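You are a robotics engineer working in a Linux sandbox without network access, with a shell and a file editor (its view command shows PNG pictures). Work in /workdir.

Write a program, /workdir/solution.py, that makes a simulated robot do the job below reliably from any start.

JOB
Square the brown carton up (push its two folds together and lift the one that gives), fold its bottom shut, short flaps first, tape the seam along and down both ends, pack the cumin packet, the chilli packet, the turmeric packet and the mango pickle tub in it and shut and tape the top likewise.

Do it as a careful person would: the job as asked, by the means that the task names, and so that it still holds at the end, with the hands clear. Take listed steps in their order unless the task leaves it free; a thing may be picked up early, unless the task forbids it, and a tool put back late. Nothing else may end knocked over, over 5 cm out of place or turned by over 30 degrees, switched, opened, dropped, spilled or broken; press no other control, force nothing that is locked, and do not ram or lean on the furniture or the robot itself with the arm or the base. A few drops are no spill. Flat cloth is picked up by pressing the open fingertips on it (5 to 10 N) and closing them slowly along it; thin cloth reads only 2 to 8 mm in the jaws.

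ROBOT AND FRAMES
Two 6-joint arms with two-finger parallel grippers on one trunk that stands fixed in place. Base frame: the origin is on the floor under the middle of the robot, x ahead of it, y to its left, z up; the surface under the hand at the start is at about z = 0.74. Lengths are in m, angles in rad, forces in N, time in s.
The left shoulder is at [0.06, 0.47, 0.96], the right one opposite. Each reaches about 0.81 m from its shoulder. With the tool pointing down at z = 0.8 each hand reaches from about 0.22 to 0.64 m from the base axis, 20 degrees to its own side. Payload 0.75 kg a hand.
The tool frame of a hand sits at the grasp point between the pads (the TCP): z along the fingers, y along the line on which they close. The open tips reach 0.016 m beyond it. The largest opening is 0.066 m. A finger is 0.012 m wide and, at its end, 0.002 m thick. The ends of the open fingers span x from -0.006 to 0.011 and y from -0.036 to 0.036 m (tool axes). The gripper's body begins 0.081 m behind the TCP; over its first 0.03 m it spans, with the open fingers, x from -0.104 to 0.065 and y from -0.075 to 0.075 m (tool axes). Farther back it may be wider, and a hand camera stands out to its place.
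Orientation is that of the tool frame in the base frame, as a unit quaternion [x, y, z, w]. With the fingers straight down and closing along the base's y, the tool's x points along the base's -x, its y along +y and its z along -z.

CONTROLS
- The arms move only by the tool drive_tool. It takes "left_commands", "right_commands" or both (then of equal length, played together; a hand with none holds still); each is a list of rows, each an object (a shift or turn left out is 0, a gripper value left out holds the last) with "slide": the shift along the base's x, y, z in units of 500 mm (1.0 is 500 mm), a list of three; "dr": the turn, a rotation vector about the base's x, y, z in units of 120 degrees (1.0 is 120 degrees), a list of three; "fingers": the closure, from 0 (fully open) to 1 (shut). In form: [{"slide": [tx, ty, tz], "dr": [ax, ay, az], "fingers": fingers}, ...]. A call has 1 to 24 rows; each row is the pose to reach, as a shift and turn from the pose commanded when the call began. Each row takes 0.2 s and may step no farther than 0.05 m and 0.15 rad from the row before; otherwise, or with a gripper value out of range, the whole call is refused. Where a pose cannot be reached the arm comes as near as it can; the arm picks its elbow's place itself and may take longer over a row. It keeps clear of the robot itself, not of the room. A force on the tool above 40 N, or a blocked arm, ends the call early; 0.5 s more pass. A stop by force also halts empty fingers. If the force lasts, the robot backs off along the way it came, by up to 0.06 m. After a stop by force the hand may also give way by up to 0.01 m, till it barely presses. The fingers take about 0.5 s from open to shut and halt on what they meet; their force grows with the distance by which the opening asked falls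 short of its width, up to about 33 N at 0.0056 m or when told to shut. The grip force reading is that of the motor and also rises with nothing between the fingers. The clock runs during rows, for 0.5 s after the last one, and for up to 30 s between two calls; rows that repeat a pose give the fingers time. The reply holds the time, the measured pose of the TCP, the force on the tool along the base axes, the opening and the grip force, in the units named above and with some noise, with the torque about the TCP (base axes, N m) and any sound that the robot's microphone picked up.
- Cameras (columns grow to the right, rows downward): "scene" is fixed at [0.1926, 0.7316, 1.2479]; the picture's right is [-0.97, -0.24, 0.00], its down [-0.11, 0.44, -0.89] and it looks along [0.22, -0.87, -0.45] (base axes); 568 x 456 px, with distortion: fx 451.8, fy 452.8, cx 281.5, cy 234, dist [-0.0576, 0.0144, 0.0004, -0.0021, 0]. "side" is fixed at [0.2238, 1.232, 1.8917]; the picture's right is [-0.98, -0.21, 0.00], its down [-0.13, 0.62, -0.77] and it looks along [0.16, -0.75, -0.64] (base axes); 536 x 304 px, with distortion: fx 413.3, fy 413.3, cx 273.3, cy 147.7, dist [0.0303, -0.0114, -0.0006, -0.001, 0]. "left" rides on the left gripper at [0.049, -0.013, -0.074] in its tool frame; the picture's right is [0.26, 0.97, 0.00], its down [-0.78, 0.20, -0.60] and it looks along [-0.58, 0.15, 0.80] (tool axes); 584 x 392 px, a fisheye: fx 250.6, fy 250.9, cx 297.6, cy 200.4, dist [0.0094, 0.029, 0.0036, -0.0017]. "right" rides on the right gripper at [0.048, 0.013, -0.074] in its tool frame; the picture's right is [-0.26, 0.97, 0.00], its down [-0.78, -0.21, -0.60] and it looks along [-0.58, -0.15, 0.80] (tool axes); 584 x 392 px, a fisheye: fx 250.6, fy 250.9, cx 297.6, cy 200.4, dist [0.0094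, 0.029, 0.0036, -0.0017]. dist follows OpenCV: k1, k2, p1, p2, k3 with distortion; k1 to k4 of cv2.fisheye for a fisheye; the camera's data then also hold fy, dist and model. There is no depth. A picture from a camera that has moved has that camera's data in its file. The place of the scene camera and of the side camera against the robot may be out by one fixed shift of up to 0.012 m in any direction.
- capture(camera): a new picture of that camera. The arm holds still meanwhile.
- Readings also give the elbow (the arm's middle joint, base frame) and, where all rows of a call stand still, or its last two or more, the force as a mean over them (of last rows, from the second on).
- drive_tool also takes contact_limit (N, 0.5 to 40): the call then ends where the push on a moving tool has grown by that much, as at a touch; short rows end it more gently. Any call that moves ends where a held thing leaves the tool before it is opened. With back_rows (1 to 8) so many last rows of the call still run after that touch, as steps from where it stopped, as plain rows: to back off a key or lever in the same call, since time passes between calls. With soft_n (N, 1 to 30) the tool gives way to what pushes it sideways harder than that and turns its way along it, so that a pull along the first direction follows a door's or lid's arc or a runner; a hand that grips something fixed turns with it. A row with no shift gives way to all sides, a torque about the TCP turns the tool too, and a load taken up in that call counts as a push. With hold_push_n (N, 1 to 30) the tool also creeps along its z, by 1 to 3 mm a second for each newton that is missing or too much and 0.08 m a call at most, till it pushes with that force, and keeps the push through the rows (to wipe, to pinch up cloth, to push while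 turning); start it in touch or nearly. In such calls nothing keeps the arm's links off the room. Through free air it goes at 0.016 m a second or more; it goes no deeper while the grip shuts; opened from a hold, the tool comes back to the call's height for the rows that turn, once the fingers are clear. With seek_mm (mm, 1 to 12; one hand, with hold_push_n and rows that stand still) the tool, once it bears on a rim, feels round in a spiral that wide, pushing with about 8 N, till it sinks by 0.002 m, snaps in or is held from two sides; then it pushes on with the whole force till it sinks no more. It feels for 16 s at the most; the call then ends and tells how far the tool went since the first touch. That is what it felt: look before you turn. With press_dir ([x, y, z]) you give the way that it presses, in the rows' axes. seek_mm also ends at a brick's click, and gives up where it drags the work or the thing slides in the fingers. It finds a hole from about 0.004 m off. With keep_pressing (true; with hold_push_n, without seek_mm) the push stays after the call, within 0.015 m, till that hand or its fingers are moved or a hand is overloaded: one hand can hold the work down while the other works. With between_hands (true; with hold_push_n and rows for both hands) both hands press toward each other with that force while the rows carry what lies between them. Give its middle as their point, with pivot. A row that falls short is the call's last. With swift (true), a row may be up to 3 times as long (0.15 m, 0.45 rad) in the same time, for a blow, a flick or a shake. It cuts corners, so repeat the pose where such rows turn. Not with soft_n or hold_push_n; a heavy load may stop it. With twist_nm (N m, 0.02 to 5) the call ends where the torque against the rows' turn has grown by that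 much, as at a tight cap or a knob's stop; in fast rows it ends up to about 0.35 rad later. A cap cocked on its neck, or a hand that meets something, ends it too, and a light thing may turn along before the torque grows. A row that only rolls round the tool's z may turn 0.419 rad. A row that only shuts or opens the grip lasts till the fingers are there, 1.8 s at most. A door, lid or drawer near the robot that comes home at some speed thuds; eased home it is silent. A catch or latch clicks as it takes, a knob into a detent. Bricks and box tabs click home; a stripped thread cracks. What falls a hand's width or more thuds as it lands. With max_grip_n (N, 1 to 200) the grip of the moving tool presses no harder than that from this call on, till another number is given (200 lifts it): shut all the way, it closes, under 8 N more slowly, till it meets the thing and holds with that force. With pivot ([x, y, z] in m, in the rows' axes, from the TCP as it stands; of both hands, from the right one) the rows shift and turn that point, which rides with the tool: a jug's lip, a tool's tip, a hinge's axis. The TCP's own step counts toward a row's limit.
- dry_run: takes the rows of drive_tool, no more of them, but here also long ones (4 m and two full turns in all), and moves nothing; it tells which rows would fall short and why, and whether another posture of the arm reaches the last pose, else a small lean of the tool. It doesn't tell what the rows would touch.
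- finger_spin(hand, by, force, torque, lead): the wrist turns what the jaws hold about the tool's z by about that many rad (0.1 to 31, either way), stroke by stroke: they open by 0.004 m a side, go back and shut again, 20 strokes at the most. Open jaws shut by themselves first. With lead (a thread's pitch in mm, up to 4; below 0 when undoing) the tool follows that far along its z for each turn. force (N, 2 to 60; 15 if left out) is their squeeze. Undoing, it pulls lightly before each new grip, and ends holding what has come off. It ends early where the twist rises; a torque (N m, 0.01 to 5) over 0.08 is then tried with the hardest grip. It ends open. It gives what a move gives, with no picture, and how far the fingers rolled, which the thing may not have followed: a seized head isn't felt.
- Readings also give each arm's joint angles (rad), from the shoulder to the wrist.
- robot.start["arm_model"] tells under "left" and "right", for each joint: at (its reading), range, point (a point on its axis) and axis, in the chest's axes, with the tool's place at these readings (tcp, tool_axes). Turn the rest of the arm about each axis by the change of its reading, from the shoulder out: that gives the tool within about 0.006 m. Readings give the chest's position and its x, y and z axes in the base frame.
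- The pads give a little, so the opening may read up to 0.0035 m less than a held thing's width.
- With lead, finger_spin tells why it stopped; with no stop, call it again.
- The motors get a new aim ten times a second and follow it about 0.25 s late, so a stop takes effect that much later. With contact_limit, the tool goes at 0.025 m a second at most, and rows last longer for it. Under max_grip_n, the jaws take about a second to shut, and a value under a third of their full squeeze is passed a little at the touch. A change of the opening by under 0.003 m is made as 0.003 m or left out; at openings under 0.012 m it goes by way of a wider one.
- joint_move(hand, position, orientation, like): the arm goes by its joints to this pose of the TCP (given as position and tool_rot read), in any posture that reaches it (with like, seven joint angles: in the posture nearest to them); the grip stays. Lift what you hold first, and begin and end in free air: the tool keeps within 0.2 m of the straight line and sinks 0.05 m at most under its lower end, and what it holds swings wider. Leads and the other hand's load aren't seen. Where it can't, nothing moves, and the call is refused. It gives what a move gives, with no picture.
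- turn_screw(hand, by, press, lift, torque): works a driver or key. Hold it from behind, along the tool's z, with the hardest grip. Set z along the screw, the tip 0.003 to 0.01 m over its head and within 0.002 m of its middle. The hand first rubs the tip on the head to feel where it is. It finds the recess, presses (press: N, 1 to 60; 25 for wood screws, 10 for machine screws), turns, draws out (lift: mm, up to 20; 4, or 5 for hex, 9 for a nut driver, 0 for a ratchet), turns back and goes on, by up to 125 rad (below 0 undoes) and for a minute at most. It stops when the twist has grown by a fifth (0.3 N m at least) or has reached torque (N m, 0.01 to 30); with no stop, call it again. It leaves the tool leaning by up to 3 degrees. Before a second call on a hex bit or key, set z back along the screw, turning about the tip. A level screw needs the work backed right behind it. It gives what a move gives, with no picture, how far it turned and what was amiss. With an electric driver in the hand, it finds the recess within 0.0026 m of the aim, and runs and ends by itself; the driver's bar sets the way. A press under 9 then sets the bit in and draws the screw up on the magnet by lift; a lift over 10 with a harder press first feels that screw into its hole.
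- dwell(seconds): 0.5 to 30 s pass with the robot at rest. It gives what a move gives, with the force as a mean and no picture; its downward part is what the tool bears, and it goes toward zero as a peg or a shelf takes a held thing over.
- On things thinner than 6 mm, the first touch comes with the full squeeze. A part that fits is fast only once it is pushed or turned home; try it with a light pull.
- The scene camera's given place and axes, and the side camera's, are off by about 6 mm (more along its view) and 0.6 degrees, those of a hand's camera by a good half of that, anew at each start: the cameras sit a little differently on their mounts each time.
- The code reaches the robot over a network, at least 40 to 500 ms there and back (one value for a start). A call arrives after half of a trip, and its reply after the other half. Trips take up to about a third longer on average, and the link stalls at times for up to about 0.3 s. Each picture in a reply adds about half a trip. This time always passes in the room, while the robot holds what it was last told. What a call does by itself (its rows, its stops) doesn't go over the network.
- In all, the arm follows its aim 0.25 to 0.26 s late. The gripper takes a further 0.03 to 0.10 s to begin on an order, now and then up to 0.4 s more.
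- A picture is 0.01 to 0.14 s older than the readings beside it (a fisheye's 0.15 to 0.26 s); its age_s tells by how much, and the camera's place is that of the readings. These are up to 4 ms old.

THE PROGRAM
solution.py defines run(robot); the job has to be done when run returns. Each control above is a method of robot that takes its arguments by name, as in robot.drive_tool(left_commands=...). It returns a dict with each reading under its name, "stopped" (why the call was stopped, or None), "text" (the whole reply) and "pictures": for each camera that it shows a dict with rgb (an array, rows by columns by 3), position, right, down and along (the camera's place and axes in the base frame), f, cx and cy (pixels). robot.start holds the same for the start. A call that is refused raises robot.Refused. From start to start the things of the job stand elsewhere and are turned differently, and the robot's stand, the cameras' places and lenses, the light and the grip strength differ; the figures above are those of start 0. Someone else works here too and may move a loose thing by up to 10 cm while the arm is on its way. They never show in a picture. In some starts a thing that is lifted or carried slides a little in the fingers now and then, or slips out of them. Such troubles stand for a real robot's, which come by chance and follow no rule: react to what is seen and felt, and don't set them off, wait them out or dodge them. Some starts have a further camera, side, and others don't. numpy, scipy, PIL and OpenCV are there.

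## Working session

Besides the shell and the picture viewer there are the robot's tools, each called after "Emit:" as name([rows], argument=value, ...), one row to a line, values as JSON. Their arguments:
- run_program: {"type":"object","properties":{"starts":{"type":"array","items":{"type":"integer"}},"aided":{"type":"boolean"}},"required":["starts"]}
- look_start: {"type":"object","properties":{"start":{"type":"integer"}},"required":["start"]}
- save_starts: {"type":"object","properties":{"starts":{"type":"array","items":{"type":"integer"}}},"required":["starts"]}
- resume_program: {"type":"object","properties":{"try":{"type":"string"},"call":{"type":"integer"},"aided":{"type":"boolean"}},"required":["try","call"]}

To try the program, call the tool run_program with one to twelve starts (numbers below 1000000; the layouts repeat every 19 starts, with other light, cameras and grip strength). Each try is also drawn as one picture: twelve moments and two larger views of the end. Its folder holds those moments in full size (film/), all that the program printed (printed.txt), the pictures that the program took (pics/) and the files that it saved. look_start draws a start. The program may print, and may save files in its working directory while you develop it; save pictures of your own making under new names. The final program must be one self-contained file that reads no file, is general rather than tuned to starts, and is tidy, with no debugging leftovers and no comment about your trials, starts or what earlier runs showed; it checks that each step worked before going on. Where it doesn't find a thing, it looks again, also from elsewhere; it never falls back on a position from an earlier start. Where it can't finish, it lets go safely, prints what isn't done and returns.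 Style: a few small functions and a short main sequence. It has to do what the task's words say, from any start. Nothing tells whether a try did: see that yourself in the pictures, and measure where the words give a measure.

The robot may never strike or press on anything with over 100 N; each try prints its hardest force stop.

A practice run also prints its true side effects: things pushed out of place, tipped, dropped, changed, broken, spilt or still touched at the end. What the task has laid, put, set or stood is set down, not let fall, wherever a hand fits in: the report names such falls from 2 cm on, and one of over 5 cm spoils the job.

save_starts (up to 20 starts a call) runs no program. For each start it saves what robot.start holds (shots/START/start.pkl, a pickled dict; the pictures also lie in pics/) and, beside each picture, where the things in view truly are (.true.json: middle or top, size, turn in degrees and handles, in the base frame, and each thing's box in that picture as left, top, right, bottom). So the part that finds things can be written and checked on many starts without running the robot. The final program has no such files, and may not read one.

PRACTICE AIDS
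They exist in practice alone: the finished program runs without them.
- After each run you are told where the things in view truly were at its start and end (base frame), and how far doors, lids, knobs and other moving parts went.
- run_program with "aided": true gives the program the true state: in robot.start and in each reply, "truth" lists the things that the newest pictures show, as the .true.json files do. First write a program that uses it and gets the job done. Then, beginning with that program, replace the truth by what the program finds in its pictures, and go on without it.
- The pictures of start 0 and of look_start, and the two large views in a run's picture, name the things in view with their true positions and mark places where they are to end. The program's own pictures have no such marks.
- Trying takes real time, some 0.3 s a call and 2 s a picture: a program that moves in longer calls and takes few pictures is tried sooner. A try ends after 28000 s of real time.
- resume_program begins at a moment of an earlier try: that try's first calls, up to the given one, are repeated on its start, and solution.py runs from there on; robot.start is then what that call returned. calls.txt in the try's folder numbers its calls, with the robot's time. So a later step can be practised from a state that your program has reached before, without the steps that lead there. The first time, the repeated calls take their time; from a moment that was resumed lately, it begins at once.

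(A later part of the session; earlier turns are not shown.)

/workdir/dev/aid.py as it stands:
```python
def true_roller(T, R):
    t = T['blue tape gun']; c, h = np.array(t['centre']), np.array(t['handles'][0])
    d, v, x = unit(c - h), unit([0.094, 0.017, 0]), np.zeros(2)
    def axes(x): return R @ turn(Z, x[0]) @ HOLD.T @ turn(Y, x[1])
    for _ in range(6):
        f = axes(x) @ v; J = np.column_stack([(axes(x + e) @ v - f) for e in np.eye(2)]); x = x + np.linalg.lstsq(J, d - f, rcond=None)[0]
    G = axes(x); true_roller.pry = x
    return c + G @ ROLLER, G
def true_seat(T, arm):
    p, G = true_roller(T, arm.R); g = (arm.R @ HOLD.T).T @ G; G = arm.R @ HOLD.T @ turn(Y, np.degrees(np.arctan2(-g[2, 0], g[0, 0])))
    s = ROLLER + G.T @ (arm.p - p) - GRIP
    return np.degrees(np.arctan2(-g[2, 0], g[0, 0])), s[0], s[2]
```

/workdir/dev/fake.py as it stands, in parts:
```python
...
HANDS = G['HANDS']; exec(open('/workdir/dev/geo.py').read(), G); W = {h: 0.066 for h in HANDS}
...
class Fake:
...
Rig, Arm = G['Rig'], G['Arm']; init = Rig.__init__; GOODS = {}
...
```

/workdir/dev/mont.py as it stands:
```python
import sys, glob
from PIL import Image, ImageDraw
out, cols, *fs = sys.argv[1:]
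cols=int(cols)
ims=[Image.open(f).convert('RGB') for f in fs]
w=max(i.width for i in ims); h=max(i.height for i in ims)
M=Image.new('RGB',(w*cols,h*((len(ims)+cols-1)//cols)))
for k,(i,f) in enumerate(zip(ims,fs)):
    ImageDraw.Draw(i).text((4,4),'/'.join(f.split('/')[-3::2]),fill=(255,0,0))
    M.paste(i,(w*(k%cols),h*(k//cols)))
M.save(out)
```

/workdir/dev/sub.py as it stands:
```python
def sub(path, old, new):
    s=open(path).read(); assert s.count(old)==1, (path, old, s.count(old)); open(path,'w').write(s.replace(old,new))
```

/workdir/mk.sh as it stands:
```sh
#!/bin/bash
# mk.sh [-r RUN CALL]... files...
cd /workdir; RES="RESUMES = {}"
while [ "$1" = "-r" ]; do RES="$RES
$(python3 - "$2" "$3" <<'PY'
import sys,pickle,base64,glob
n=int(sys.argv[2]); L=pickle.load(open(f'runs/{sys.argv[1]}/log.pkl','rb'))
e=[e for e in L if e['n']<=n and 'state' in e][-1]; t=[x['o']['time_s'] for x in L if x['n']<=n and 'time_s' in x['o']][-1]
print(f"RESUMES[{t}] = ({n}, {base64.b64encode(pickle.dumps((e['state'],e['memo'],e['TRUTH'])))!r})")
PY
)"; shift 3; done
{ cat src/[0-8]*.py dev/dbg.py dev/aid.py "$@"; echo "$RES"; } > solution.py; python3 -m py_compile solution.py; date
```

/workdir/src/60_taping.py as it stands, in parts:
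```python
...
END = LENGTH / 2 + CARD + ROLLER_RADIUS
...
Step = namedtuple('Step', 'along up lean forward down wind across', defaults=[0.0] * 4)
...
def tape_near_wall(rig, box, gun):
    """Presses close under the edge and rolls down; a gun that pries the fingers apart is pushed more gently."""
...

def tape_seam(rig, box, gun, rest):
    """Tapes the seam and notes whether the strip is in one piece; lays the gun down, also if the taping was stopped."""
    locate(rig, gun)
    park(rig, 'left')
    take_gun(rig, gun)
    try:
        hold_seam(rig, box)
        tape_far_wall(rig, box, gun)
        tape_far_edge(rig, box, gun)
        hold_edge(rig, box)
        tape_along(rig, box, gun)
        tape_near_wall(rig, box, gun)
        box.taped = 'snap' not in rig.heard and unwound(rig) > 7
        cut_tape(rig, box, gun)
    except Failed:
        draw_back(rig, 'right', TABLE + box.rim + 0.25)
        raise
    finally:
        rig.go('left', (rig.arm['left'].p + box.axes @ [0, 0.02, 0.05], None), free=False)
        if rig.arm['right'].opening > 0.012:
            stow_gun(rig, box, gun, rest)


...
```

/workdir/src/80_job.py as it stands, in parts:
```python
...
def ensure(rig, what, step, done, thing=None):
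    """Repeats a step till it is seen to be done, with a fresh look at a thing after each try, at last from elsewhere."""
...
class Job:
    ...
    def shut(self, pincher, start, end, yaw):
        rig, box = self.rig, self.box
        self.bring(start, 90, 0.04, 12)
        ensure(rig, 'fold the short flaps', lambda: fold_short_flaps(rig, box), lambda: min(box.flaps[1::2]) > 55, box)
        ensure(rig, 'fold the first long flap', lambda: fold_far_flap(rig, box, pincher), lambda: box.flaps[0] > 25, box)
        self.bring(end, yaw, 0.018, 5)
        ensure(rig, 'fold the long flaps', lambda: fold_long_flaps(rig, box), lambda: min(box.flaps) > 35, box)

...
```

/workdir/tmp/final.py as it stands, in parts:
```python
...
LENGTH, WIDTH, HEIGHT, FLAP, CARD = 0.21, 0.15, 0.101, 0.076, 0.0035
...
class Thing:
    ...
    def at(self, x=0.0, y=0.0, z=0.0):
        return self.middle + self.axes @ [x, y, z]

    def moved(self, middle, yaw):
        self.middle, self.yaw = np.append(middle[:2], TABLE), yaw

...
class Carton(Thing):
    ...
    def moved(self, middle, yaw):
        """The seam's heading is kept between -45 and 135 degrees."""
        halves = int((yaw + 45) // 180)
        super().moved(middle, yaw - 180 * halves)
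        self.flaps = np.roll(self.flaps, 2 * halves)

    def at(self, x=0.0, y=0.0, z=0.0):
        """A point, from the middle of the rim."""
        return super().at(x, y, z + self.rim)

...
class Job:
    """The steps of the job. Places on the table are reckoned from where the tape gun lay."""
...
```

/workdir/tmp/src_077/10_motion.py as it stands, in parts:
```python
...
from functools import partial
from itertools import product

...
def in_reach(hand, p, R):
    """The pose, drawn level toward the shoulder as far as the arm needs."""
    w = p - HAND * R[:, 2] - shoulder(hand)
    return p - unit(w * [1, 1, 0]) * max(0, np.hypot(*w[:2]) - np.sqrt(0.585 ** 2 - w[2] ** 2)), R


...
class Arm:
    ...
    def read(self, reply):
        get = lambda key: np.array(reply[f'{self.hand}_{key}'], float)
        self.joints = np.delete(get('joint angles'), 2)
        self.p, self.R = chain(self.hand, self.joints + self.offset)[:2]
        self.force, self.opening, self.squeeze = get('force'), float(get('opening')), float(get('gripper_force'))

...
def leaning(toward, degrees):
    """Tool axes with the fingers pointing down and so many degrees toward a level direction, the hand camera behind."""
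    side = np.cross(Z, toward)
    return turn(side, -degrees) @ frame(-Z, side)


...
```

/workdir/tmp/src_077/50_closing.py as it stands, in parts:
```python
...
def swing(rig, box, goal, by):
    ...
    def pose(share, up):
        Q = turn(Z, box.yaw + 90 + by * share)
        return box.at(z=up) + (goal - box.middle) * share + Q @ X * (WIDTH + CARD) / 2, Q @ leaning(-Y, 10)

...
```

View /workdir/tmp/m.png

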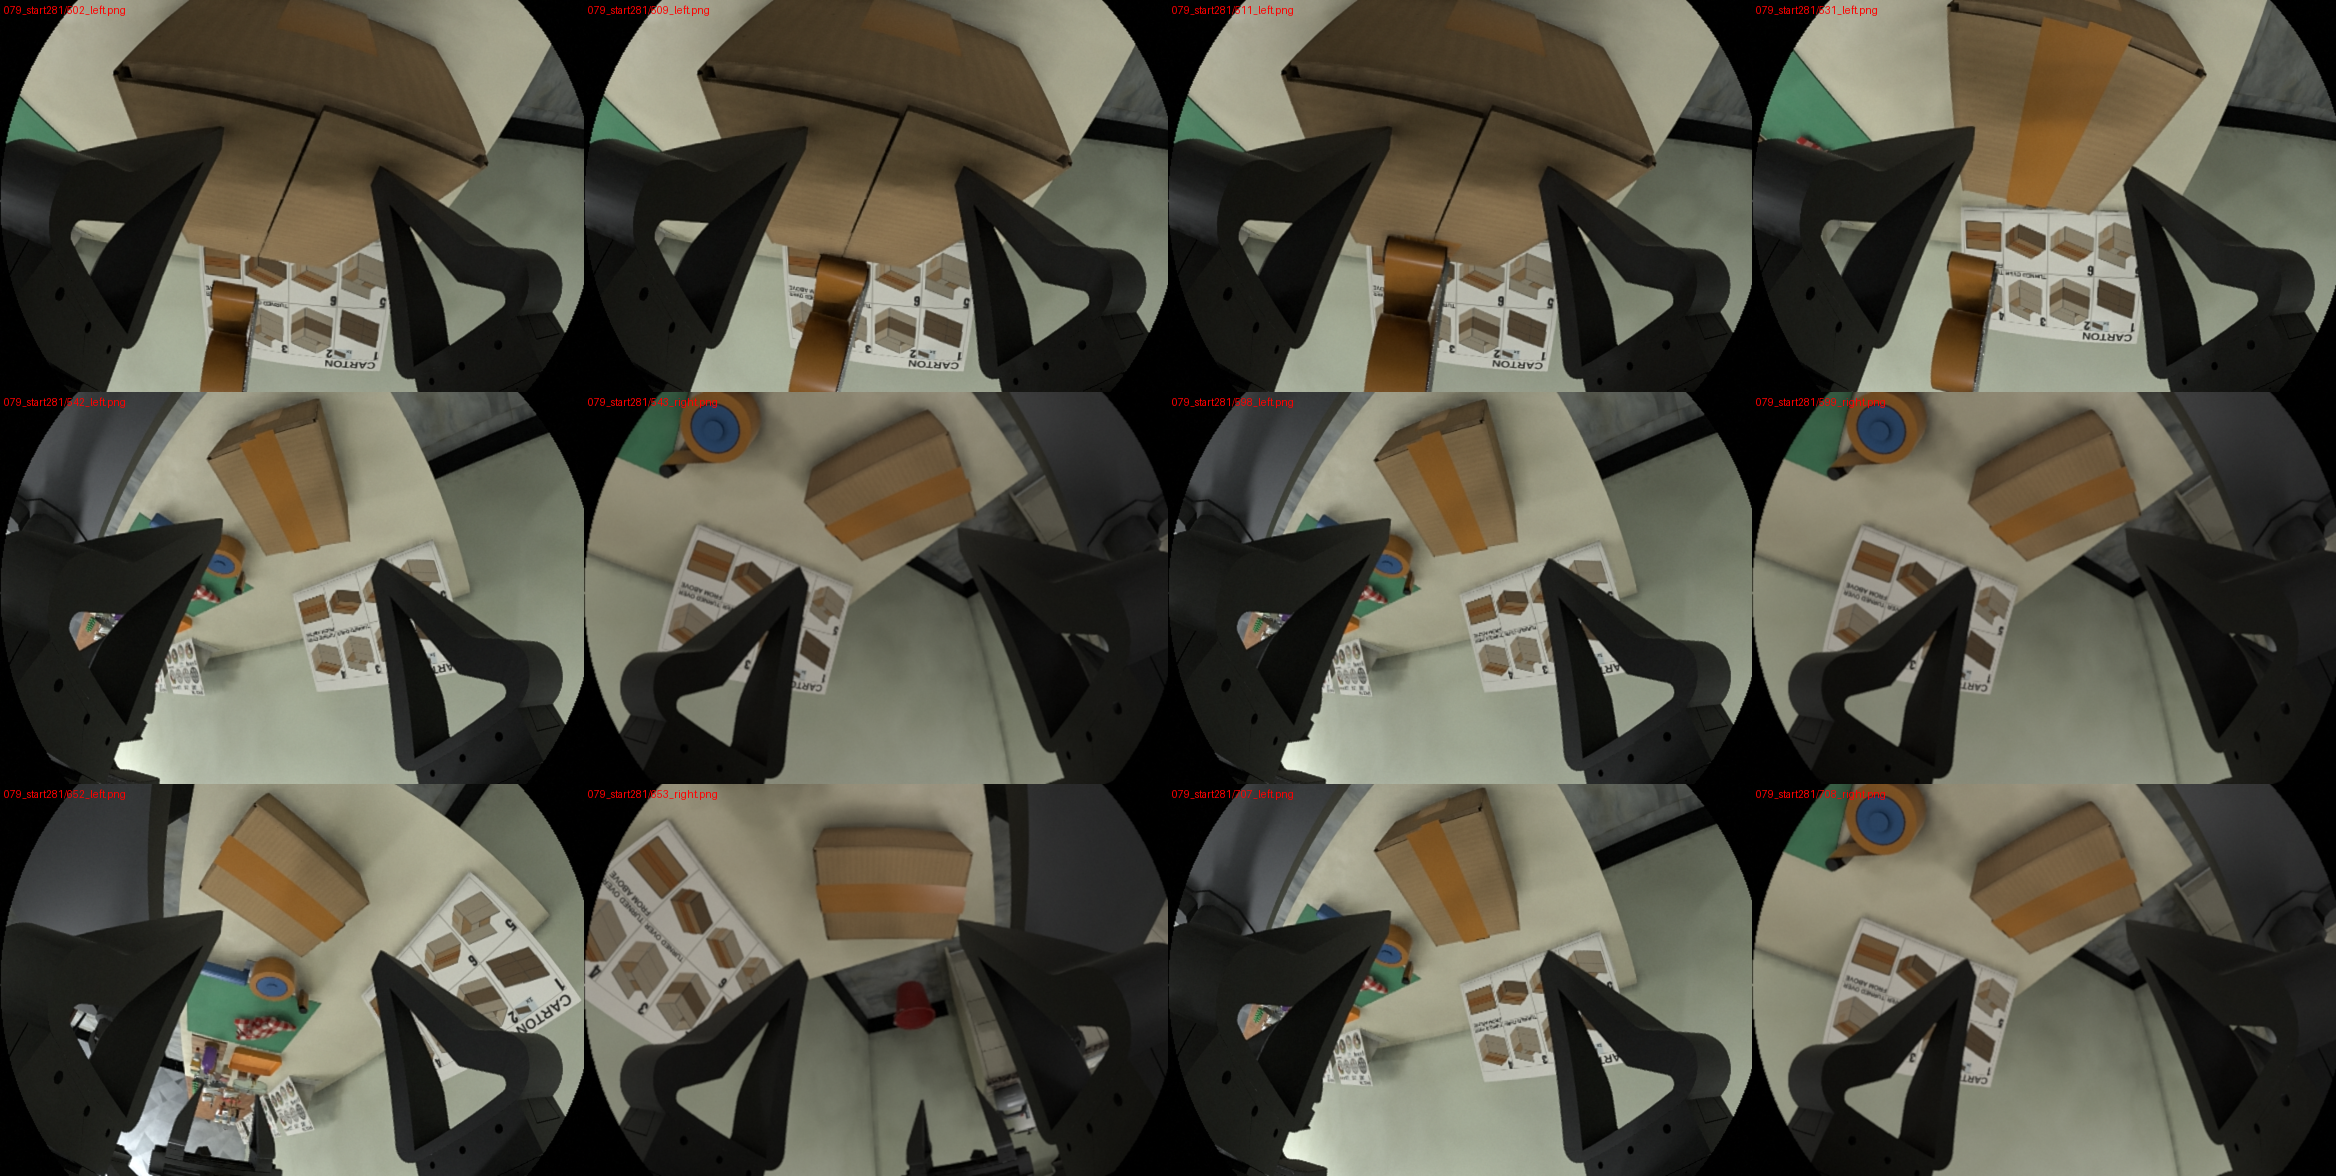

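```bash
cd /workdir && grep -A14 "^def tape_near_wall" tmp/src_077/60_taping.py; cat dev/tp6.py; python3 dev/tp6.py 078 2>&1 | tail -20; cat runs/079_start281/pics/531_left.json | head -c 600; ls runs | awk -F_ '{print $1}' | uniq -c | tail -12 | tr '\n' ' '
```

```text
def tape_near_wall(rig, box, gun):
    """Presses close under the edge and rolls down; a gun that pries the fingers apart is pushed more gently."""
    steer, arm, wall = partial(roll, rig, box, gun), rig.arm['right'], 0.002 - END
    for out in -END - np.array([0.005, 0.012, 0.019]):
        low = -0.04 - steer(Step(out, -0.006, 59, down=2), (out, -0.02, 62), step=0.005)[2]
        seated, wind = arm.opening, winding(arm)
        steer((out, low, 64), Step(wall, low - 0.004, 66, forward=3.5 - wind / 5, wind=-wind / 3), step=0.004)
        pried = (arm.opening - seated) / 0.0025 + wind / 50
        push, wind = np.clip(6.3 - 3.2 * pried, 4, 6), wind * np.clip(1.35 - 0.8 * pried, 0.6, 1.2)
        steer(Step(wall, low - 0.009 + wind / 3000, 67, forward=push - 1, wind=-0.9 * wind), step=0.004, spin=0.04)
        if steer(Step(wall, -0.058, 67, forward=push + 0.5, wind=-wind), step=0.004)[2] < wind / 400 - 0.04:
            return
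    raise Stopped('the roller did not get over the near edge')


exec(open('/workdir/dev/off.py').read()); exec(open('/workdir/dev/aid.py').read())
for run in sorted(sum([glob.glob(f'/workdir/runs/{a}*') for a in sys.argv[1:] if a[0] == '0'], [])):
    L=[e for e in log(run) if 'state' in e and 'right_commands' in e['kw'] and e['state']['right']['weight']>3]
    def info(e):
        a = e['state']['right']; T = e['TRUTH']; J=pickle.loads(e['memo'])['job']
        box = object.__new__(Carton); box.__dict__.update(J['box'][1]); gun=J['gun'][1]
        read=(a['p'] + a['R'] @ gun['hold'].T @ (ROLLER - gun['grip']) - box.at(z=0.003 + ROLLER_RADIUS)) @ box.axes
        push = box.axes.T @ a['aim'][2]
        if T.get('blue tape gun', {}).get('n', -1) < e['n'] or 'back wall' not in T or 'brown carton' not in T: return push,read,None,a
        f, b = T['brown carton'], T['back wall']; cc = (np.array(f['centre']) + b['centre']) / 2
        p, G = true_roller(T, a['R']); A = turn(Z, f['yaw']); A = A if A[:, 0] @ box.axes[:, 0] > 0 else A @ turn(Z, 180)
        return push,read,A.T @ (p - cc)-Z*(HEIGHT/2+0.014),a
    I=[info(e) for e in L]; hang=0
    for k,(push,read,true,a) in enumerate(I):
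        if push[2]<-9 and abs(push[0])<1: hang=a['opening']
        if push[0]>0.5 and abs(I[k-1][0]).max()<0.1 and abs(I[k-2][0][2]+5)<0.1:
            print(run[-3:],L[k]['n'],f"G{a['squeeze']:.0f} hang {hang*1000:.1f}",' | '.join(f"o{(I[j][3]['opening']-hang)*1000:+.1f} r{I[j][1][2]*1000:.0f} t{I[j][2][2]*1000:.0f}" if I[j][2] is not None else '?' for j in range(k-2,k+2)))
250 176 G32 hang 21.7 o+0.0 r-9 t-9 | o+0.0 r-20 t-19 | o+0.3 r-25 t-25 | o+0.3 r-28 t-30
259 168 G28 hang 22.0 o+0.0 r-8 t-6 | o+0.0 r-19 t-17 | o+0.0 r-24 t-28 | o+0.4 r-24 t-32
262 169 G22 hang 21.9 o-0.1 r-6 t-4 | o+0.0 r-18 t-18 | o+0.8 r-18 t-27 | o+2.1 r-8 t-31
262 221 G22 hang 21.9 o+0.1 r-4 t-1 | o+0.0 r-19 t-18 | o+0.8 r-17 t-30 | o+1.7 r-8 t-29
262 272 G22 hang 21.9 o+0.0 r-7 t-5 | o+0.0 r-16 t-16 | o+0.7 r-17 t-34 | o+2.2 r-7 t-34
264 169 G33 hang 21.9 o+0.0 r-7 t-10 | o+0.0 r-17 t-21 | o+0.0 r-24 t-30 | o+0.0 r-30 t-36
266 165 G25 hang 21.8 o+0.0 r-8 t-7 | o+0.0 r-17 t-16 | o+0.3 r-23 t-26 | o+1.0 r-17 t-28
270 164 G33 hang 21.6 o+0.0 r-6 t-5 | o+0.0 r-19 t-19 | o+0.2 r-24 t-30 | o+0.2 r-29 t-36
{"position": [0.2443, 0.0611, 0.98], "right": [0.178, 0.9802, -0.0866], "down": [0.4978, -0.0138, 0.8672], "along": [0.8488, -0.1975, -0.4905], "f": 250.6, "cx": 297.6, "cy": 200.4, "fy": 250.9, "dist": [0.0094, 0.029, 0.0036, -0.0017], "model": "fisheye", "age_s": 0.171}      1 068       1 069       1 070       1 071       1 072       6 073      12 074       1 075       1 076      12 077       6 078      12 079 
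```

```bash
cd /workdir && P=runs/079_start282/pics; python3 dev/mont.py tmp/m.png 4 $P/551_left.png $P/558_left.png $P/561_left.png $P/585_left.png $P/594_left.png $P/646_left.png $P/709_left.png $P/770_left.png
```

```text
(no output)
```

View /workdir/tmp/m.png

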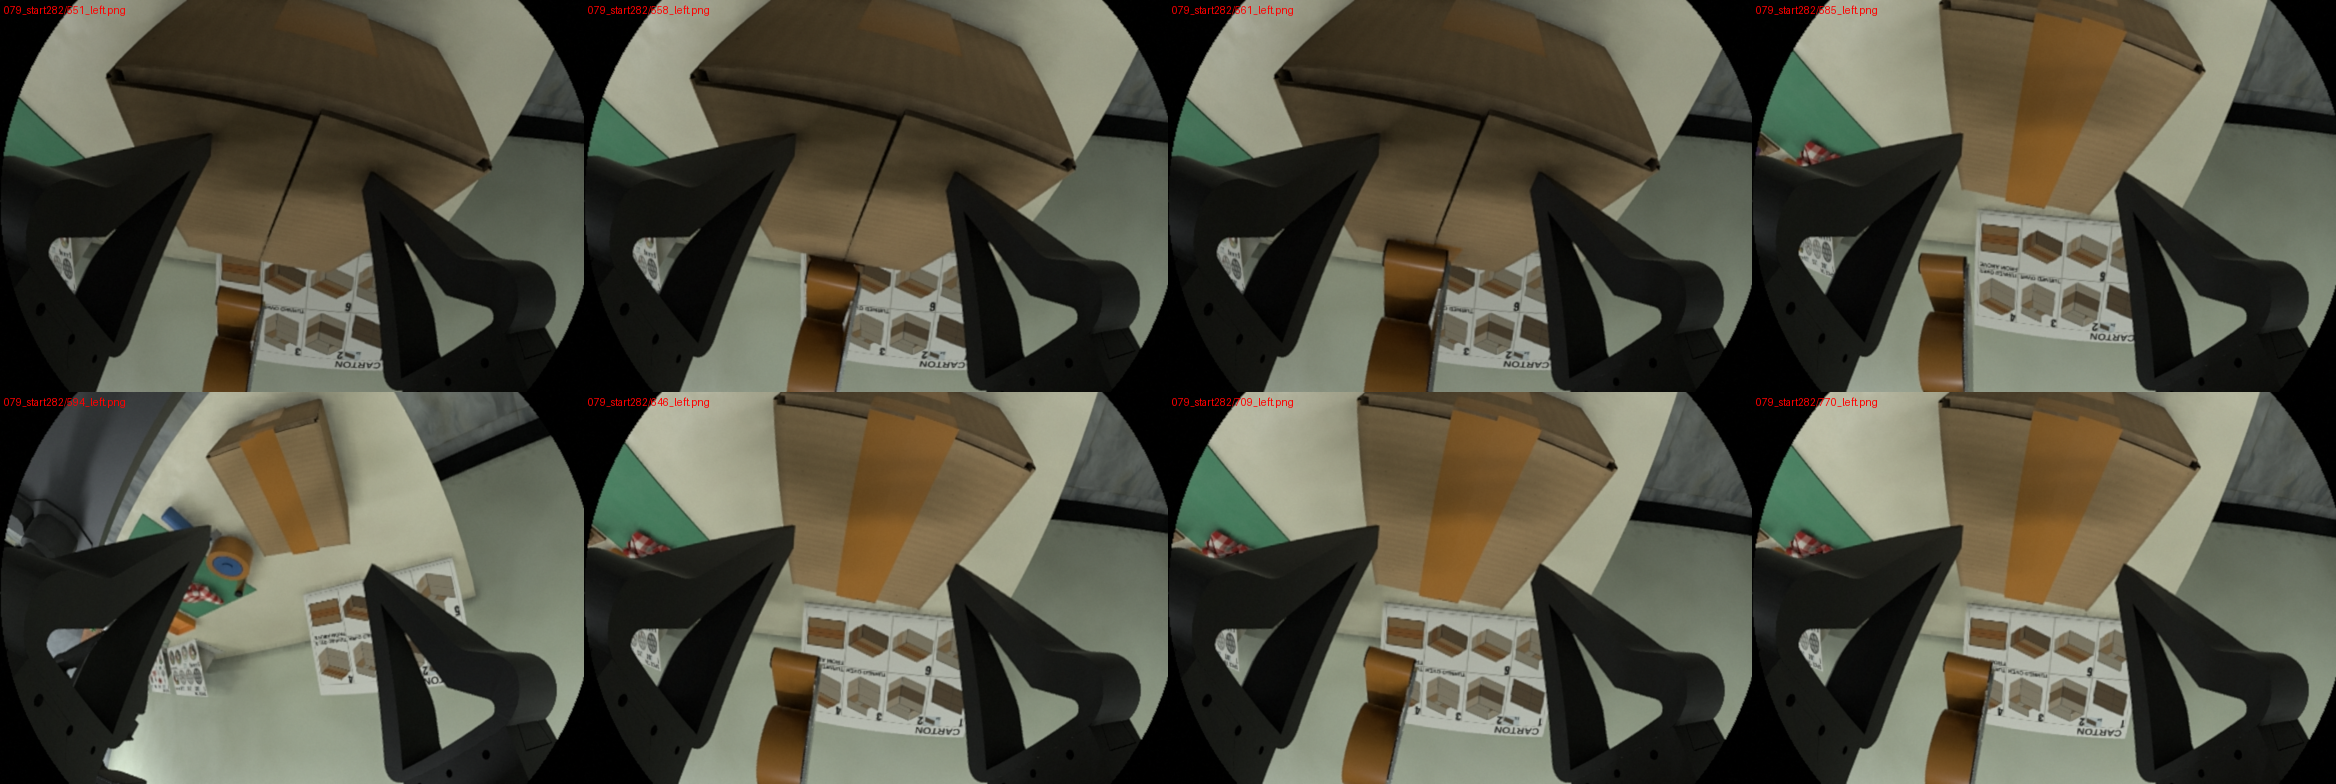

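```bash
cd /workdir && python3 dev/tp6.py 073 074 075 076 2>&1 | tail -40; for d in runs/079_start*; do echo -n "$(basename $d) "; python3 - $d <<'E'
import sys,glob,json,re
import numpy as np
fs=sorted(glob.glob(sys.argv[1]+'/pics/*_left.json'))
o=[]
for f in fs:
    p=json.load(open(f))['position']
    o.append((int(f.split('/')[-1][:3]),p))
# sightings: three in a row from the same place
s=[(o[k][0],round(o[k][1][2],2)) for k in range(len(o)-2) if np.linalg.norm(np.subtract(o[k][1],o[k+1][1]))<0.004 and np.linalg.norm(np.subtract(o[k][1],o[k+2][1]))<0.004]
print(s)
E
done
```

```text
232 262 G33 hang 21.8 o+0.2 r-7 t-8 | o+0.0 r-21 t-21 | o+0.2 r-23 t-28 | o+0.2 r-58 t-66
240 165 G25 hang 21.8 o+0.0 r-7 t-7 | o+0.0 r-18 t-19 | o+0.4 r-21 t-27 | o+2.0 r-40 t-58
240 215 G25 hang 21.8 o+0.0 r-7 t-6 | o+0.0 r-17 t-17 | o+0.4 r-20 t-27 | o+2.0 r-36 t-56
240 262 G26 hang 21.8 o+0.0 r-7 t-6 | o+0.0 r-17 t-15 | o+0.4 r-20 t-26 | o+2.0 r-37 t-57
241 181 G23 hang 21.7 o+0.0 r-7 t-8 | o+0.3 r-16 t-18 | o+0.8 r-18 t-27 | o+2.3 r-33 t-57
241 231 G23 hang 22.0 o-0.3 r-6 t-8 | o+0.0 r-19 t-20 | o+0.5 r-17 t-28 | o+2.3 r-32 t-57
245 169 G19 hang 21.8 o+0.0 r-9 t-9 | o+0.0 r-20 t-24 | o+1.3 r-13 t-30 | o+2.6 r-29 t-58
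245 219 G20 hang 21.8 o+0.0 r-10 t-10 | o+0.0 r-19 t-23 | o+1.0 r-13 t-26 | o+2.6 r-24 t-52
245 266 G20 hang 21.8 o+0.0 r-9 t-11 | o+0.0 r-19 t-20 | o+1.0 r-15 t-25 | o+2.3 r-23 t-49
247 167 G24 hang 22.0 o+0.0 r-7 t-6 | o+0.0 r-17 t-17 | o+0.6 r-16 t-23 | o+2.2 r-28 t-55
248 166 G21 hang 21.9 o+0.0 r-7 t-11 | o+0.0 r-18 t-22 | o+0.8 r-15 t-27 | o+2.7 r-24 t-55
248 220 G21 hang 21.9 o+0.0 r-8 t-12 | o+0.0 r-16 t-22 | o+0.5 r-15 t-27 | o+2.7 r-23 t-54
248 524 G21 hang 21.9 o+0.0 r-5 t-8 | o+0.0 r-16 t-18 | o+0.8 r-13 t-26 | o+3.5 r-20 t-58
248 589 G21 hang 21.9 o+0.0 r-5 t-7 | o+0.0 r-16 t-20 | o+1.1 r-14 t-30 | o+3.5 r-23 t-59
248 636 G21 hang 21.9 o+0.0 r-6 t-7 | o+0.0 r-15 t-17 | o+1.1 r-14 t-30 | o+2.9 r-26 t-58
249 167 G33 hang 21.7 o+0.0 r-8 t-7 | o+0.0 r-19 t-19 | o+0.3 r-23 t-27 | o+0.3 r-55 t-63
249 442 G32 hang 21.7 o+0.0 r-5 t-4 | o+0.0 r-16 t-16 | o+0.3 r-23 t-25 | o+0.3 r-53 t-59
250 178 G33 hang 21.7 o+0.0 r-8 t-7 | o+0.0 r-20 t-19 | o+0.3 r-22 t-23 | o+0.3 r-55 t-59
251 165 G30 hang 21.9 o+0.0 r-7 t-5 | o+0.0 r-18 t-19 | o+0.1 r-25 t-29 | o+0.3 r-56 t-65
251 439 G30 hang 21.9 o+0.0 r-7 t-5 | o+0.0 r-17 t-15 | o+0.1 r-25 t-29 | o+0.5 r-56 t-66
251 486 G30 hang 21.9 o+0.0 r-6 t-4 | o+0.0 r-15 t-14 | o+0.1 r-24 t-27 | o+0.3 r-53 t-60
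252 178 G33 hang 21.9 o+0.0 r-5 t-5 | o+0.0 r-18 t-19 | o+0.1 r-26 t-33 | o+0.3 r-57 t-67
252 519 G34 hang 21.9 o+0.0 r-5 t-3 | o+0.0 r-16 t-15 | o+0.1 r-26 t-32 | o+0.3 r-55 t-62
253 165 G33 hang 21.8 o+0.0 r-9 t-7 | o+0.0 r-19 t-17 | o+0.0 r-25 t-27 | o+0.3 r-57 t-60
253 462 G33 hang 21.8 o+0.0 r-8 t-6 | o+0.0 r-14 t-11 | o+0.0 r-23 t-24 | o+0.3 r-50 t-55
254 164 G32 hang 21.8 o+0.0 r-7 t-7 | o+0.0 r-18 t-18 | o+0.3 r-25 t-28 | o+0.3 r-58 t-63
254 481 G32 hang 21.8 o+0.0 r-8 t-6 | o+0.0 r-15 t-14 | o+0.0 r-28 t-28 | o+0.3 r-57 t-60
255 168 G33 hang 21.8 o+0.0 r-8 t-7 | o+0.0 r-20 t-19 | o+0.0 r-24 t-25 | o+0.3 r-57 t-60
255 442 G34 hang 21.8 o+0.0 r-9 t-7 | o+0.0 r-17 t-15 | o+0.0 r-25 t-25 | o+0.3 r-56 t-57
256 166 G20 hang 21.8 o+0.0 r-6 t-8 | o+0.0 r-18 t-21 | o+1.3 r-14 t-29 | o+3.0 r-27 t-56
256 473 G20 hang 21.8 o+0.0 r-7 t-7 | o+0.0 r-16 t-18 | o+1.7 r-15 t-39 | o+2.6 r-27 t-57
256 520 G20 hang 21.8 o+0.0 r-6 t-6 | o+0.0 r-15 t-15 | o+1.3 r-15 t-30 | o+3.2 r-25 t-54
257 171 G33 hang 21.9 o+0.0 r-7 t-5 | o+0.0 r-18 t-18 | o+0.1 r-26 t-29 | o+0.3 r-57 t-66
257 462 G33 hang 21.9 o+0.0 r-8 t-5 | o+0.0 r-16 t-13 | o+0.1 r-25 t-28 | o+0.3 r-52 t-58
258 166 G33 hang 21.8 o+0.0 r-6 t-6 | o+0.0 r-16 t-15 | o+0.0 r-24 t-26 | o+0.3 r-54 t-60
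258 452 G33 hang 21.8 o+0.0 r-6 t-6 | o+0.0 r-13 t-12 | o+0.0 r-25 t-27 | o+0.3 r-52 t-56
248 524 G21 hang 0.0 o+21.9 r-6 t-7 | o+21.9 r-16 t-18 | o+22.4 r-15 t-25 | o+23.0 r-9 t-26
248 524 G21 hang 0.0 o+21.9 r-6 t-7 | o+21.9 r-16 t-18 | o+22.1 r-15 t-24 | o+24.3 r2 t-29
248 574 G21 hang 21.9 o+0.0 r-8 t-9 | o+0.0 r-16 t-18 | o+0.0 r-17 t-22 | o+2.1 r4 t-22
248 624 G21 hang 21.9 o+0.0 r-6 t-8 | o+0.0 r-16 t-19 | o+0.0 r-15 t-20 | o+2.1 r6 t-20
079_start271 [(192, 0.98), (200, 0.98), (369, 1.14), (516, 0.91), (571, 0.91)]
079_start272 [(184, 0.98), (345, 1.14), (492, 0.9)]
079_start273 [(182, 0.98), (376, 1.15), (574, 0.91)]
079_start274 []
079_start275 [(186, 0.98), (339, 1.15), (503, 0.91), (558, 0.91)]
079_start276 [(187, 0.98), (382, 1.15), (528, 0.91)]
079_start277 [(189, 0.98), (358, 1.15), (514, 0.91)]
079_start278 [(183, 0.98), (375, 1.15), (546, 0.91)]
079_start279 [(183, 0.98), (487, 0.91)]
079_start280 [(195, 0.98), (352, 1.15), (546, 0.91)]
079_start281 [(186, 0.98), (344, 1.15), (502, 0.91), (561, 0.91), (618, 0.91), (671, 0.91)]
079_start282 [(189, 0.98), (405, 1.15), (551, 0.91), (614, 0.91), (679, 0.91), (738, 0.91)]
```

```bash
cd /workdir && cp -r src tmp/src_079 && python3 - <<'E'
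exec(open('dev/sub.py').read())
sub('src/60_taping.py', '''def tape_near_wall(rig, box, gun):
''', '''def tape_near_wall(rig, box, gun, deeper):
''')
sub('src/60_taping.py', '''    for out in -END - np.array([0.005, 0.012, 0.019]):
        low = -0.033 - steer(Step(out, -0.006, 59, down=2), (out, -0.017, 62), step=0.005)[2]
''', '''    for gap, depth in (0.005, 0.04), (0.012, 0.042), (0.019, 0.044):
        out = -END - gap
        low = -depth - deeper - steer(Step(out, -0.006, 59, down=2), (out, -0.02, 62), step=0.005)[2]
''')
sub('src/60_taping.py', "def tape_seam(rig, box, gun, rest):", "def tape_seam(rig, box, gun, rest, deeper):")
sub('src/60_taping.py', "        tape_near_wall(rig, box, gun)\n", "        tape_near_wall(rig, box, gun, deeper)\n")
sub('src/80_job.py', '''        rig, box = self.rig, self.box
        ensure(rig, 'tape the seam', lambda: tape_seam(rig, box, self.gun, rest),
''', '''        """The tape tears if the roller meets the near wall too high or too low, so each new try meets it elsewhere."""
        rig, box, depths = self.rig, self.box, cycle((0, -0.0025, 0.003))
        ensure(rig, 'tape the seam', lambda: tape_seam(rig, box, self.gun, rest, next(depths)),
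''')
sub('src/10_motion.py', "from itertools import product", "from itertools import cycle, product")
sub('src/50_closing.py', "        return box.at(z=up) + (goal - box.middle) * share + Q @ X * (WIDTH + CARD) / 2, Q @ leaning(-Y, 10)",
 "        grip = box.at(z=up) + (goal - box.middle) * share + Q @ X * (WIDTH + CARD) / 2\n        return in_reach('left', grip, Q @ leaning(-Y, 10))")
E
cat dev/reach.py | head -60; cat dev/fake.py | head -80
```

```text
exec(open('/workdir/dev/off.py').read())
def gunframe(gx, gz):
    gx = unit(gx); gz = unit(gz); return np.column_stack([gx, np.cross(gz, gx), gz])
GRIP = np.array([-0.055, -0.017, -0.004]); ROLLER = np.array([0.141, -0.051, 0.0])
def path(c, psi, top, PHI, l0, l1):
    IN = frame([np.sin(np.radians(PHI)), 0, -np.cos(np.radians(PHI))], Y)
    s = turn(Z, psi) @ X; gz = np.cross(s, Z); c = np.array([c[0], c[1], top])
    at = lambda u, z, lean: ((c + s * u + Z * z) + (G := turn(-gz, lean) @ gunframe(-Z, gz)) @ (GRIP - ROLLER), G @ IN)
    K = [(0.117, -0.05, l0), (0.117, 0.012, l0), (0.05, 0.012, -10), (-0.105, 0.012, l1), (-0.117, -0.05, l1), (-0.13, -0.06, l1 + 25)]
    return [at(*(np.array(a) + (np.array(b) - a) * t)) for a, b in zip(K, K[1:]) for t in np.linspace(0, 1, 8)]
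def check(hand, P):
    out = []
    q0 = joints_for(hand, *P[0])
    if q0 is None: return 'unreach'
    alt = q0.copy(); alt[3] = wrap(q0[3] + np.pi); alt[4] = -q0[4]; alt[5] = wrap(q0[5] + np.pi)
    for q in (q0, alt):
        Q = []
        for p, R in P:
            q = joints_for(hand, p, R, q)
            if q is None: return 'unreach2'
            Q.append(q)
        Q = np.array(Q); reach = max(np.linalg.norm(p - HAND * R[:, 2] - shoulder(hand)) for p, R in P)
        out.append(f"m{min(joint_margin(q) for q in Q):.2f} q4 {Q[:,3].min():.1f}..{Q[:,3].max():.1f} q5 {Q[:,4].min():.2f}..{Q[:,4].max():.2f} q6 {Q[:,5].min():.1f}..{Q[:,5].max():.1f}")
    return f'r{reach:.2f} ' + ' | '.join(out)
if __name__ == '__main__':
  for cy in (0.0, 0.08):
    for psi in (0, -20, -40, -60):
        for top in (0.848, 0.92):
            for l0 in (0,25):
                print(cy, psi, top, l0, check('right', path((0.34, cy), psi, top, 35, l0, -60)))
# offline dry run of solution.py on a layout, with perfect perception: checks joints and clearances.  fake.py START [v]
import sys, pickle, os, glob, json, numpy as np
os.chdir('/workdir/tmp')
src = open('/workdir/solution.py').read(); G = {}; exec(compile(src, 'solution.py', 'exec'), G)
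from scipy.spatial.transform import Rotation
HANDS = G['HANDS']; exec(open('/workdir/dev/geo.py').read(), G); W = {h: 0.066 for h in HANDS}
S = int(sys.argv[1]); T = {}
for f in glob.glob(f'/workdir/shots/{S}/pics/*.true.json'): T.update({t['name'].replace('brown carton ', ''): t for t in json.load(open(f))['things']})
T.setdefault('blue tape gun', dict(centre=[0.43, {7: -0.164, 8: -0.3, 13: -0.24, 14: -0.27, 17: -0.29}.get(S), 0.769], yaw=0))
class Fake:
    Refused = ValueError
    def __init__(s, start): s.start = start; s.o = dict(start); s.o.pop('truth', None); s.rig = None; s.pics = 0
    def out(s):
        for h, a in s.rig.arm.items():
            s.o[h + '_joint angles'] = np.insert(a.q, 2, 0)
            s.o[h + '_opening'] = {'grip': 0.05, 'carry': 0.05, 'take_gun': 0.02}.get(WHO[0], 0.02 if a.weight > 3 else W[h])
        return dict(s.o, stopped=None, text='heard: rip rip rip rip')
    def drive_tool(s, **k): s.o['time_s'] += 0.8 + 0.2 * len(k.get('left_commands') or k.get('right_commands')); return s.out()
    def dwell(s, seconds): s.o['time_s'] += seconds; return s.out()
    def capture(s, camera): s.pics += 1; s.o['time_s'] += 0.6; return dict(s.out(), pictures=s.start['pictures'])
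F = Fake(pickle.load(open(f'/workdir/shots/{S}/start.pkl', 'rb'))); WHO = ['']
Rig, Arm = G['Rig'], G['Arm']; init = Rig.__init__; GOODS = {}
def ini(s, r): init(s, r); F.rig = s
Rig.__init__ = ini; Rig.look = lambda s, h: F.capture(h) and None
def rec(rig, th, cams, *a, **k):
    if not hasattr(th, 'known') and not isinstance(th, G['Carton']):
        th.known = 1
        if isinstance(th, G['LyingCarton']): t = T['inside']; y = t['yaw'] + 90; th.moved(np.array(t['top']) + G['turn'](G['Z'], y) @ G['X'] * 0.0447, y)
        else: t = T['blue tape gun' if th.name == 'tape gun' else th.name]; th.moved(np.array(t['centre']), t['yaw'] + 90 * ('packet' in th.name))
    return True
G['recognise'] = rec; G['Outline'] = lambda *a, **k: None; G['LyingCarton'].fit = lambda s, rig, o, pose, **k: (pose, 1)
def via(name):
    f = G[name]
    def g(*a):
        try: f(*a)
        except (AttributeError, G['Stopped']): pass
        return True
    G[name] = g
for n in ('along_inside', 'seam_is_taped', 'ends_are_taped'): via(n)
_it = G['seam_is_taped']; _c = [0]
def it2(*a): _it(*a); _c[0] += 1; return _c[0] != 2
G['seam_is_taped'] = it2
_roll = G['roll']
def roll(*a, **k): return _roll(*a, **k) - [0.008, 0, 0]
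G['roll'] = roll
G['sight_gun'] = lambda *a: True
def feel(rig, *hands): rig.move(**{h: [(rig.arm[h].aim[0] - G['Z'] * 0.011, None)] for h in hands}, free=False)
G['feel_down'] = feel
wu = G['wedge_under']
def wedge(rig, flat):
    try: wu(rig, flat)
    except G['Stopped']: rig.go('right', (rig.arm['right'].p - G['Y'] * 0.05, None))
G['wedge_under'] = wedge
Q = {h: [] for h in HANDS}; cmd = Arm.command
def c2(s, *a):
    q0 = s.q; o = cmd(s, *a); Q[s.hand].append((s.q, np.abs(s.q - q0).max())); return o
Arm.command = c2
fol = Rig.follow
def f2(s, paths, *a, **k):
    fr = sys._getframe(1)
    while fr.f_code.co_name in ('move', 'go', 'travel', 'roll'): fr = fr.f_back
    WHO[0] = fr.f_code.co_name
    for h in Q: Q[h].clear()
    q0 = {h: s.arm[h].q for h in HANDS}
    for h, f in (a[0] if a else k.get('fingers', {})).items(): W[h] = 0.066 * (1 - np.min(f))
    fol(s, paths, *a, **k); line = f"#{G['NCALL'][0]} {F.o['time_s']:.0f}s"; bad = False
    for h in paths:
        q = np.array([x[0] for x in Q[h]]); m = min(G['joint_margin'](x) for x in q); d = max(x[1] for x in Q[h])
        b = q[:, 4].min(); w = max(np.linalg.norm(G['chain'](h, x)[3][3] - G['shoulder'](h)) for x in q)
        if m < 0.1 or d > 0.3 or b < 0.2 or w > 0.59 or len(sys.argv) > 2:
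            line += f" {h[0]} m{m:.2f} d{d:.2f} b{b:.2f} w{w:.3f} {np.round(q[-1], 1).tolist()}".replace(', ', ','); bad = True
    worst = {}; job = G['JOB'][0]; OB = {}
    if job.home is not None and s.arm['right'].weight == 0 and WHO[0] not in ('take_gun', 'put_gun'): OB.update(G['put'](G['GUNB'], job.gun.middle + [0, 0, 0.029], job.gun.axes))
    if job.box is not None and WHO[0] in ('survey', 'park', 'take_gun', 'put_gun', 'is_packed', 'seam_is_taped', 'ends_are_taped', 'approach', 'grip', 'let_go', 'carry', 'draw_near') or job.box is not None and sys._getframe(1).f_code.co_name == 'travel' and WHO[0] != 'roll_carton':
        OB.update({f'box{i}': b for i, b in enumerate(job.box.blocks())})
    for i in range(0, max(len(v) for v in Q.values()), 2):
        B = {}
        for h in HANDS:
            q = Q[h][i][0] if Q[h] else q0[h]; B[h] = G['arm_blocks'](h, q, W[h])
            if h == 'right' and s.arm[h].weight > 3:
```

```bash
cd /workdir && tail -12 dev/fake.py; cat dev/full.py; cat > dev/audit.py <<'E'
# reach audit: carton poses at the rim of the tolerances
import sys, re, traceback, collections
text = open('/workdir/dev/fake.py').read(); text = text[:text.index("Q = {h: [] for h in HANDS}")]
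exec(text)
rng = np.random.default_rng(int(sys.argv[2])); Job = G['Job']; br = Job.bring; FAIL = collections.Counter()
fol = Rig.follow
def f2(s, paths, *a, **k):
    fr = sys._getframe(1)
    while fr.f_code.co_name in ('move', 'go', 'travel', 'roll'): fr = fr.f_back
    WHO[0] = fr.f_code.co_name
    for h, f in (a[0] if a else k.get('fingers', {})).items(): W[h] = 0.066 * (1 - np.min(f))
    fol(s, paths, *a, **k)
Rig.follow = f2
sol = Arm.solve; WORST = {}
def solve(s, p, R, like):
    w = np.linalg.norm(p - G['HAND'] * R[:, 2] - G['shoulder'](s.hand)); k = (WHO[0], s.hand, bool(G['JOB'][0].box and G['JOB'][0].box.upright))
    if w > WORST.get(k, (0,))[0]: b = G['JOB'][0].box; WORST[k] = (round(w, 3), b and np.round([*b.middle[:2], b.yaw], 3).tolist())
    if w > 0.6: p, R = G['in_reach'](s.hand, p, R)
    return sol(s, p, R, like)
Arm.solve = solve
def bring(s, goal, yaw, near=0.02, straight=7):
    br(s, goal, yaw, near, straight); a = rng.uniform(0, 7)
    s.box.moved(goal + near * 0.98 * np.array([np.cos(a), np.sin(a), 0]), yaw + straight * rng.uniform(-1, 1))
Job.bring = bring; G['note'] = G['say'] = lambda *a: None; G['dump'] = lambda: None; G['_state'] = lambda r: None
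start = F.start
for k in range(int(sys.argv[3])):
    F = Fake(start); _c[0] = 0; G['JOB'].clear(); G['RIG'].clear(); G['LOG'].clear(); G['run'](F)
for k, v in sorted(WORST.items(), key=lambda kv: -kv[1][0]):
    if v[0] > 0.583: print(k, v)
E
./mk.sh dev/full.py; (timeout 550 python3 dev/audit.py 8 0 8 > tmp/a8.txt 2>&1 &  timeout 550 python3 dev/audit.py 7 1 8 > tmp/a7.txt 2>&1; wait); tail -20 tmp/a8.txt tmp/a7.txt
```

```text
                p, R = G['chain'](h, q)[:2]; Rg = R @ G['HOLD'].T; B[h].update(G['put'](G['GUNB'], p - Rg @ G['GRIP'], Rg))
        cand = {'LR': G['bdist'](B['left'], B['right'])}
        for h in paths:
            own = {k: v for k, v in B[h].items() if k != 'upper'}
            cand[h[0]] = G['bdist']({k: v for k, v in own.items() if k[:2] not in ('f0', 'f1', 'pl', 'ro')}, G['ROOM'])
            if OB: cand[h[0] + 'o'] = G['bdist'](own, OB)
        for kk, v in cand.items(): worst[kk] = min(worst.get(kk, v), v)
    for kk, v in worst.items():
        if v[0] < (0.025 if kk == 'LR' else 0.012): line += f" [{kk} {v[0]*1000:.0f} {v[1]}/{v[2]}]"; bad = True
    if bad: print(WHO[0], line, flush=True)
Rig.follow = f2; G['say'] = lambda *a: None; G['note'] = lambda *a: print(*a) if 'EXC' in str(a[0]) or 'File' in str(a[0]) or '==' in str(a[0]) else None; G['dump'] = lambda: 0
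G['run'](F); print('end', F.o['time_s'], 'calls', G['NCALL'][0], 'pics', F.pics)
def trial(job): steps(job)
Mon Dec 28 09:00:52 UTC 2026tail: option used in invalid context -- 2
```

```bash
cd /workdir && tail -n 20 tmp/a8.txt; echo; tail -n 20 tmp/a7.txt
```

```text
('survey', 'left', False) (np.float64(0.592), [0.347, 0.002, 89.938])
('fold_far_flap', 'left', False) (np.float64(0.592), [0.347, 0.002, 89.938])
('park', 'left', False) (np.float64(0.585), [0.315, -0.003, 84.475])
('swing', 'left', False) (np.float64(0.585), [0.337, -0.002, 78.384])
('seam_is_taped', 'right', False) (np.float64(0.585), [0.338, -0.006, -16.776])
('ends_are_taped', 'right', False) (np.float64(0.585), [0.338, -0.006, -16.776])
('seam_is_taped', 'right', True) (np.float64(0.585), [0.385, 0.018, -23.768])
('park', 'right', True) (np.float64(0.585), [0.326, -0.013, 82.044])
('park', 'left', True) (np.float64(0.585), [0.344, 0.004, 98.727])
('swing', 'left', True) (np.float64(0.585), [0.344, 0.004, 98.727])
('survey', 'left', True) (np.float64(0.585), [0.403, -0.001, -27.741])
('place', 'left', True) (np.float64(0.585), [0.311, -0.024, 96.913])
('place', 'right', True) (np.float64(0.585), [0.327, 0.011, 90.996])
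('approach', 'right', True) (np.float64(0.585), [0.326, -0.013, 82.044])
('carry', 'right', True) (np.float64(0.585), [0.326, -0.013, 82.044])
('ends_are_taped', 'left', True) (np.float64(0.585), [0.392, -0.016, -28.243])
('ends_are_taped', 'right', True) (np.float64(0.585), [0.385, 0.018, -23.768])
('approach', 'left', True) (np.float64(0.584), [0.324, -0.015, 96.776])

('stow_gun', 'right', True) (np.float64(0.587), [0.381, 0.063, -29.268])
('survey', 'right', False) (np.float64(0.585), [0.316, 0.209, 96.315])
('square_up', 'right', False) (np.float64(0.585), None)
('roll_carton', 'right', False) (np.float64(0.585), [0.335, 0.168, 90.0])
('fold_far_flap', 'right', False) (np.float64(0.585), [0.348, 0.203, 87.675])
('seam_is_taped', 'right', False) (np.float64(0.585), [0.304, 0.054, -17.747])
('ends_are_taped', 'right', False) (np.float64(0.585), [0.304, 0.054, -17.747])
('seam_is_taped', 'right', True) (np.float64(0.585), [0.376, 0.061, -25.465])
('park', 'right', True) (np.float64(0.585), [0.318, -0.021, 90.61])
('park', 'left', True) (np.float64(0.585), [0.305, -0.039, 100.058])
('swing', 'left', True) (np.float64(0.585), [0.305, -0.039, 100.058])
('survey', 'left', True) (np.float64(0.585), [0.314, -0.023, 87.84])
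('survey', 'right', True) (np.float64(0.585), [0.304, -0.024, 89.295])
('approach', 'left', True) (np.float64(0.585), [0.291, 0.02, 88.773])
('place', 'left', True) (np.float64(0.585), [0.327, -0.011, 83.003])
('place', 'right', True) (np.float64(0.585), [0.308, -0.024, 84.857])
('approach', 'right', True) (np.float64(0.585), [0.318, -0.021, 90.61])
('fold_far_flap', 'right', True) (np.float64(0.585), [0.335, 0.025, 83.837])
('ends_are_taped', 'right', True) (np.float64(0.585), [0.376, 0.061, -25.465])
('tape_far_wall', 'right', True) (np.float64(0.584), [0.401, 0.038, -21.145])
```

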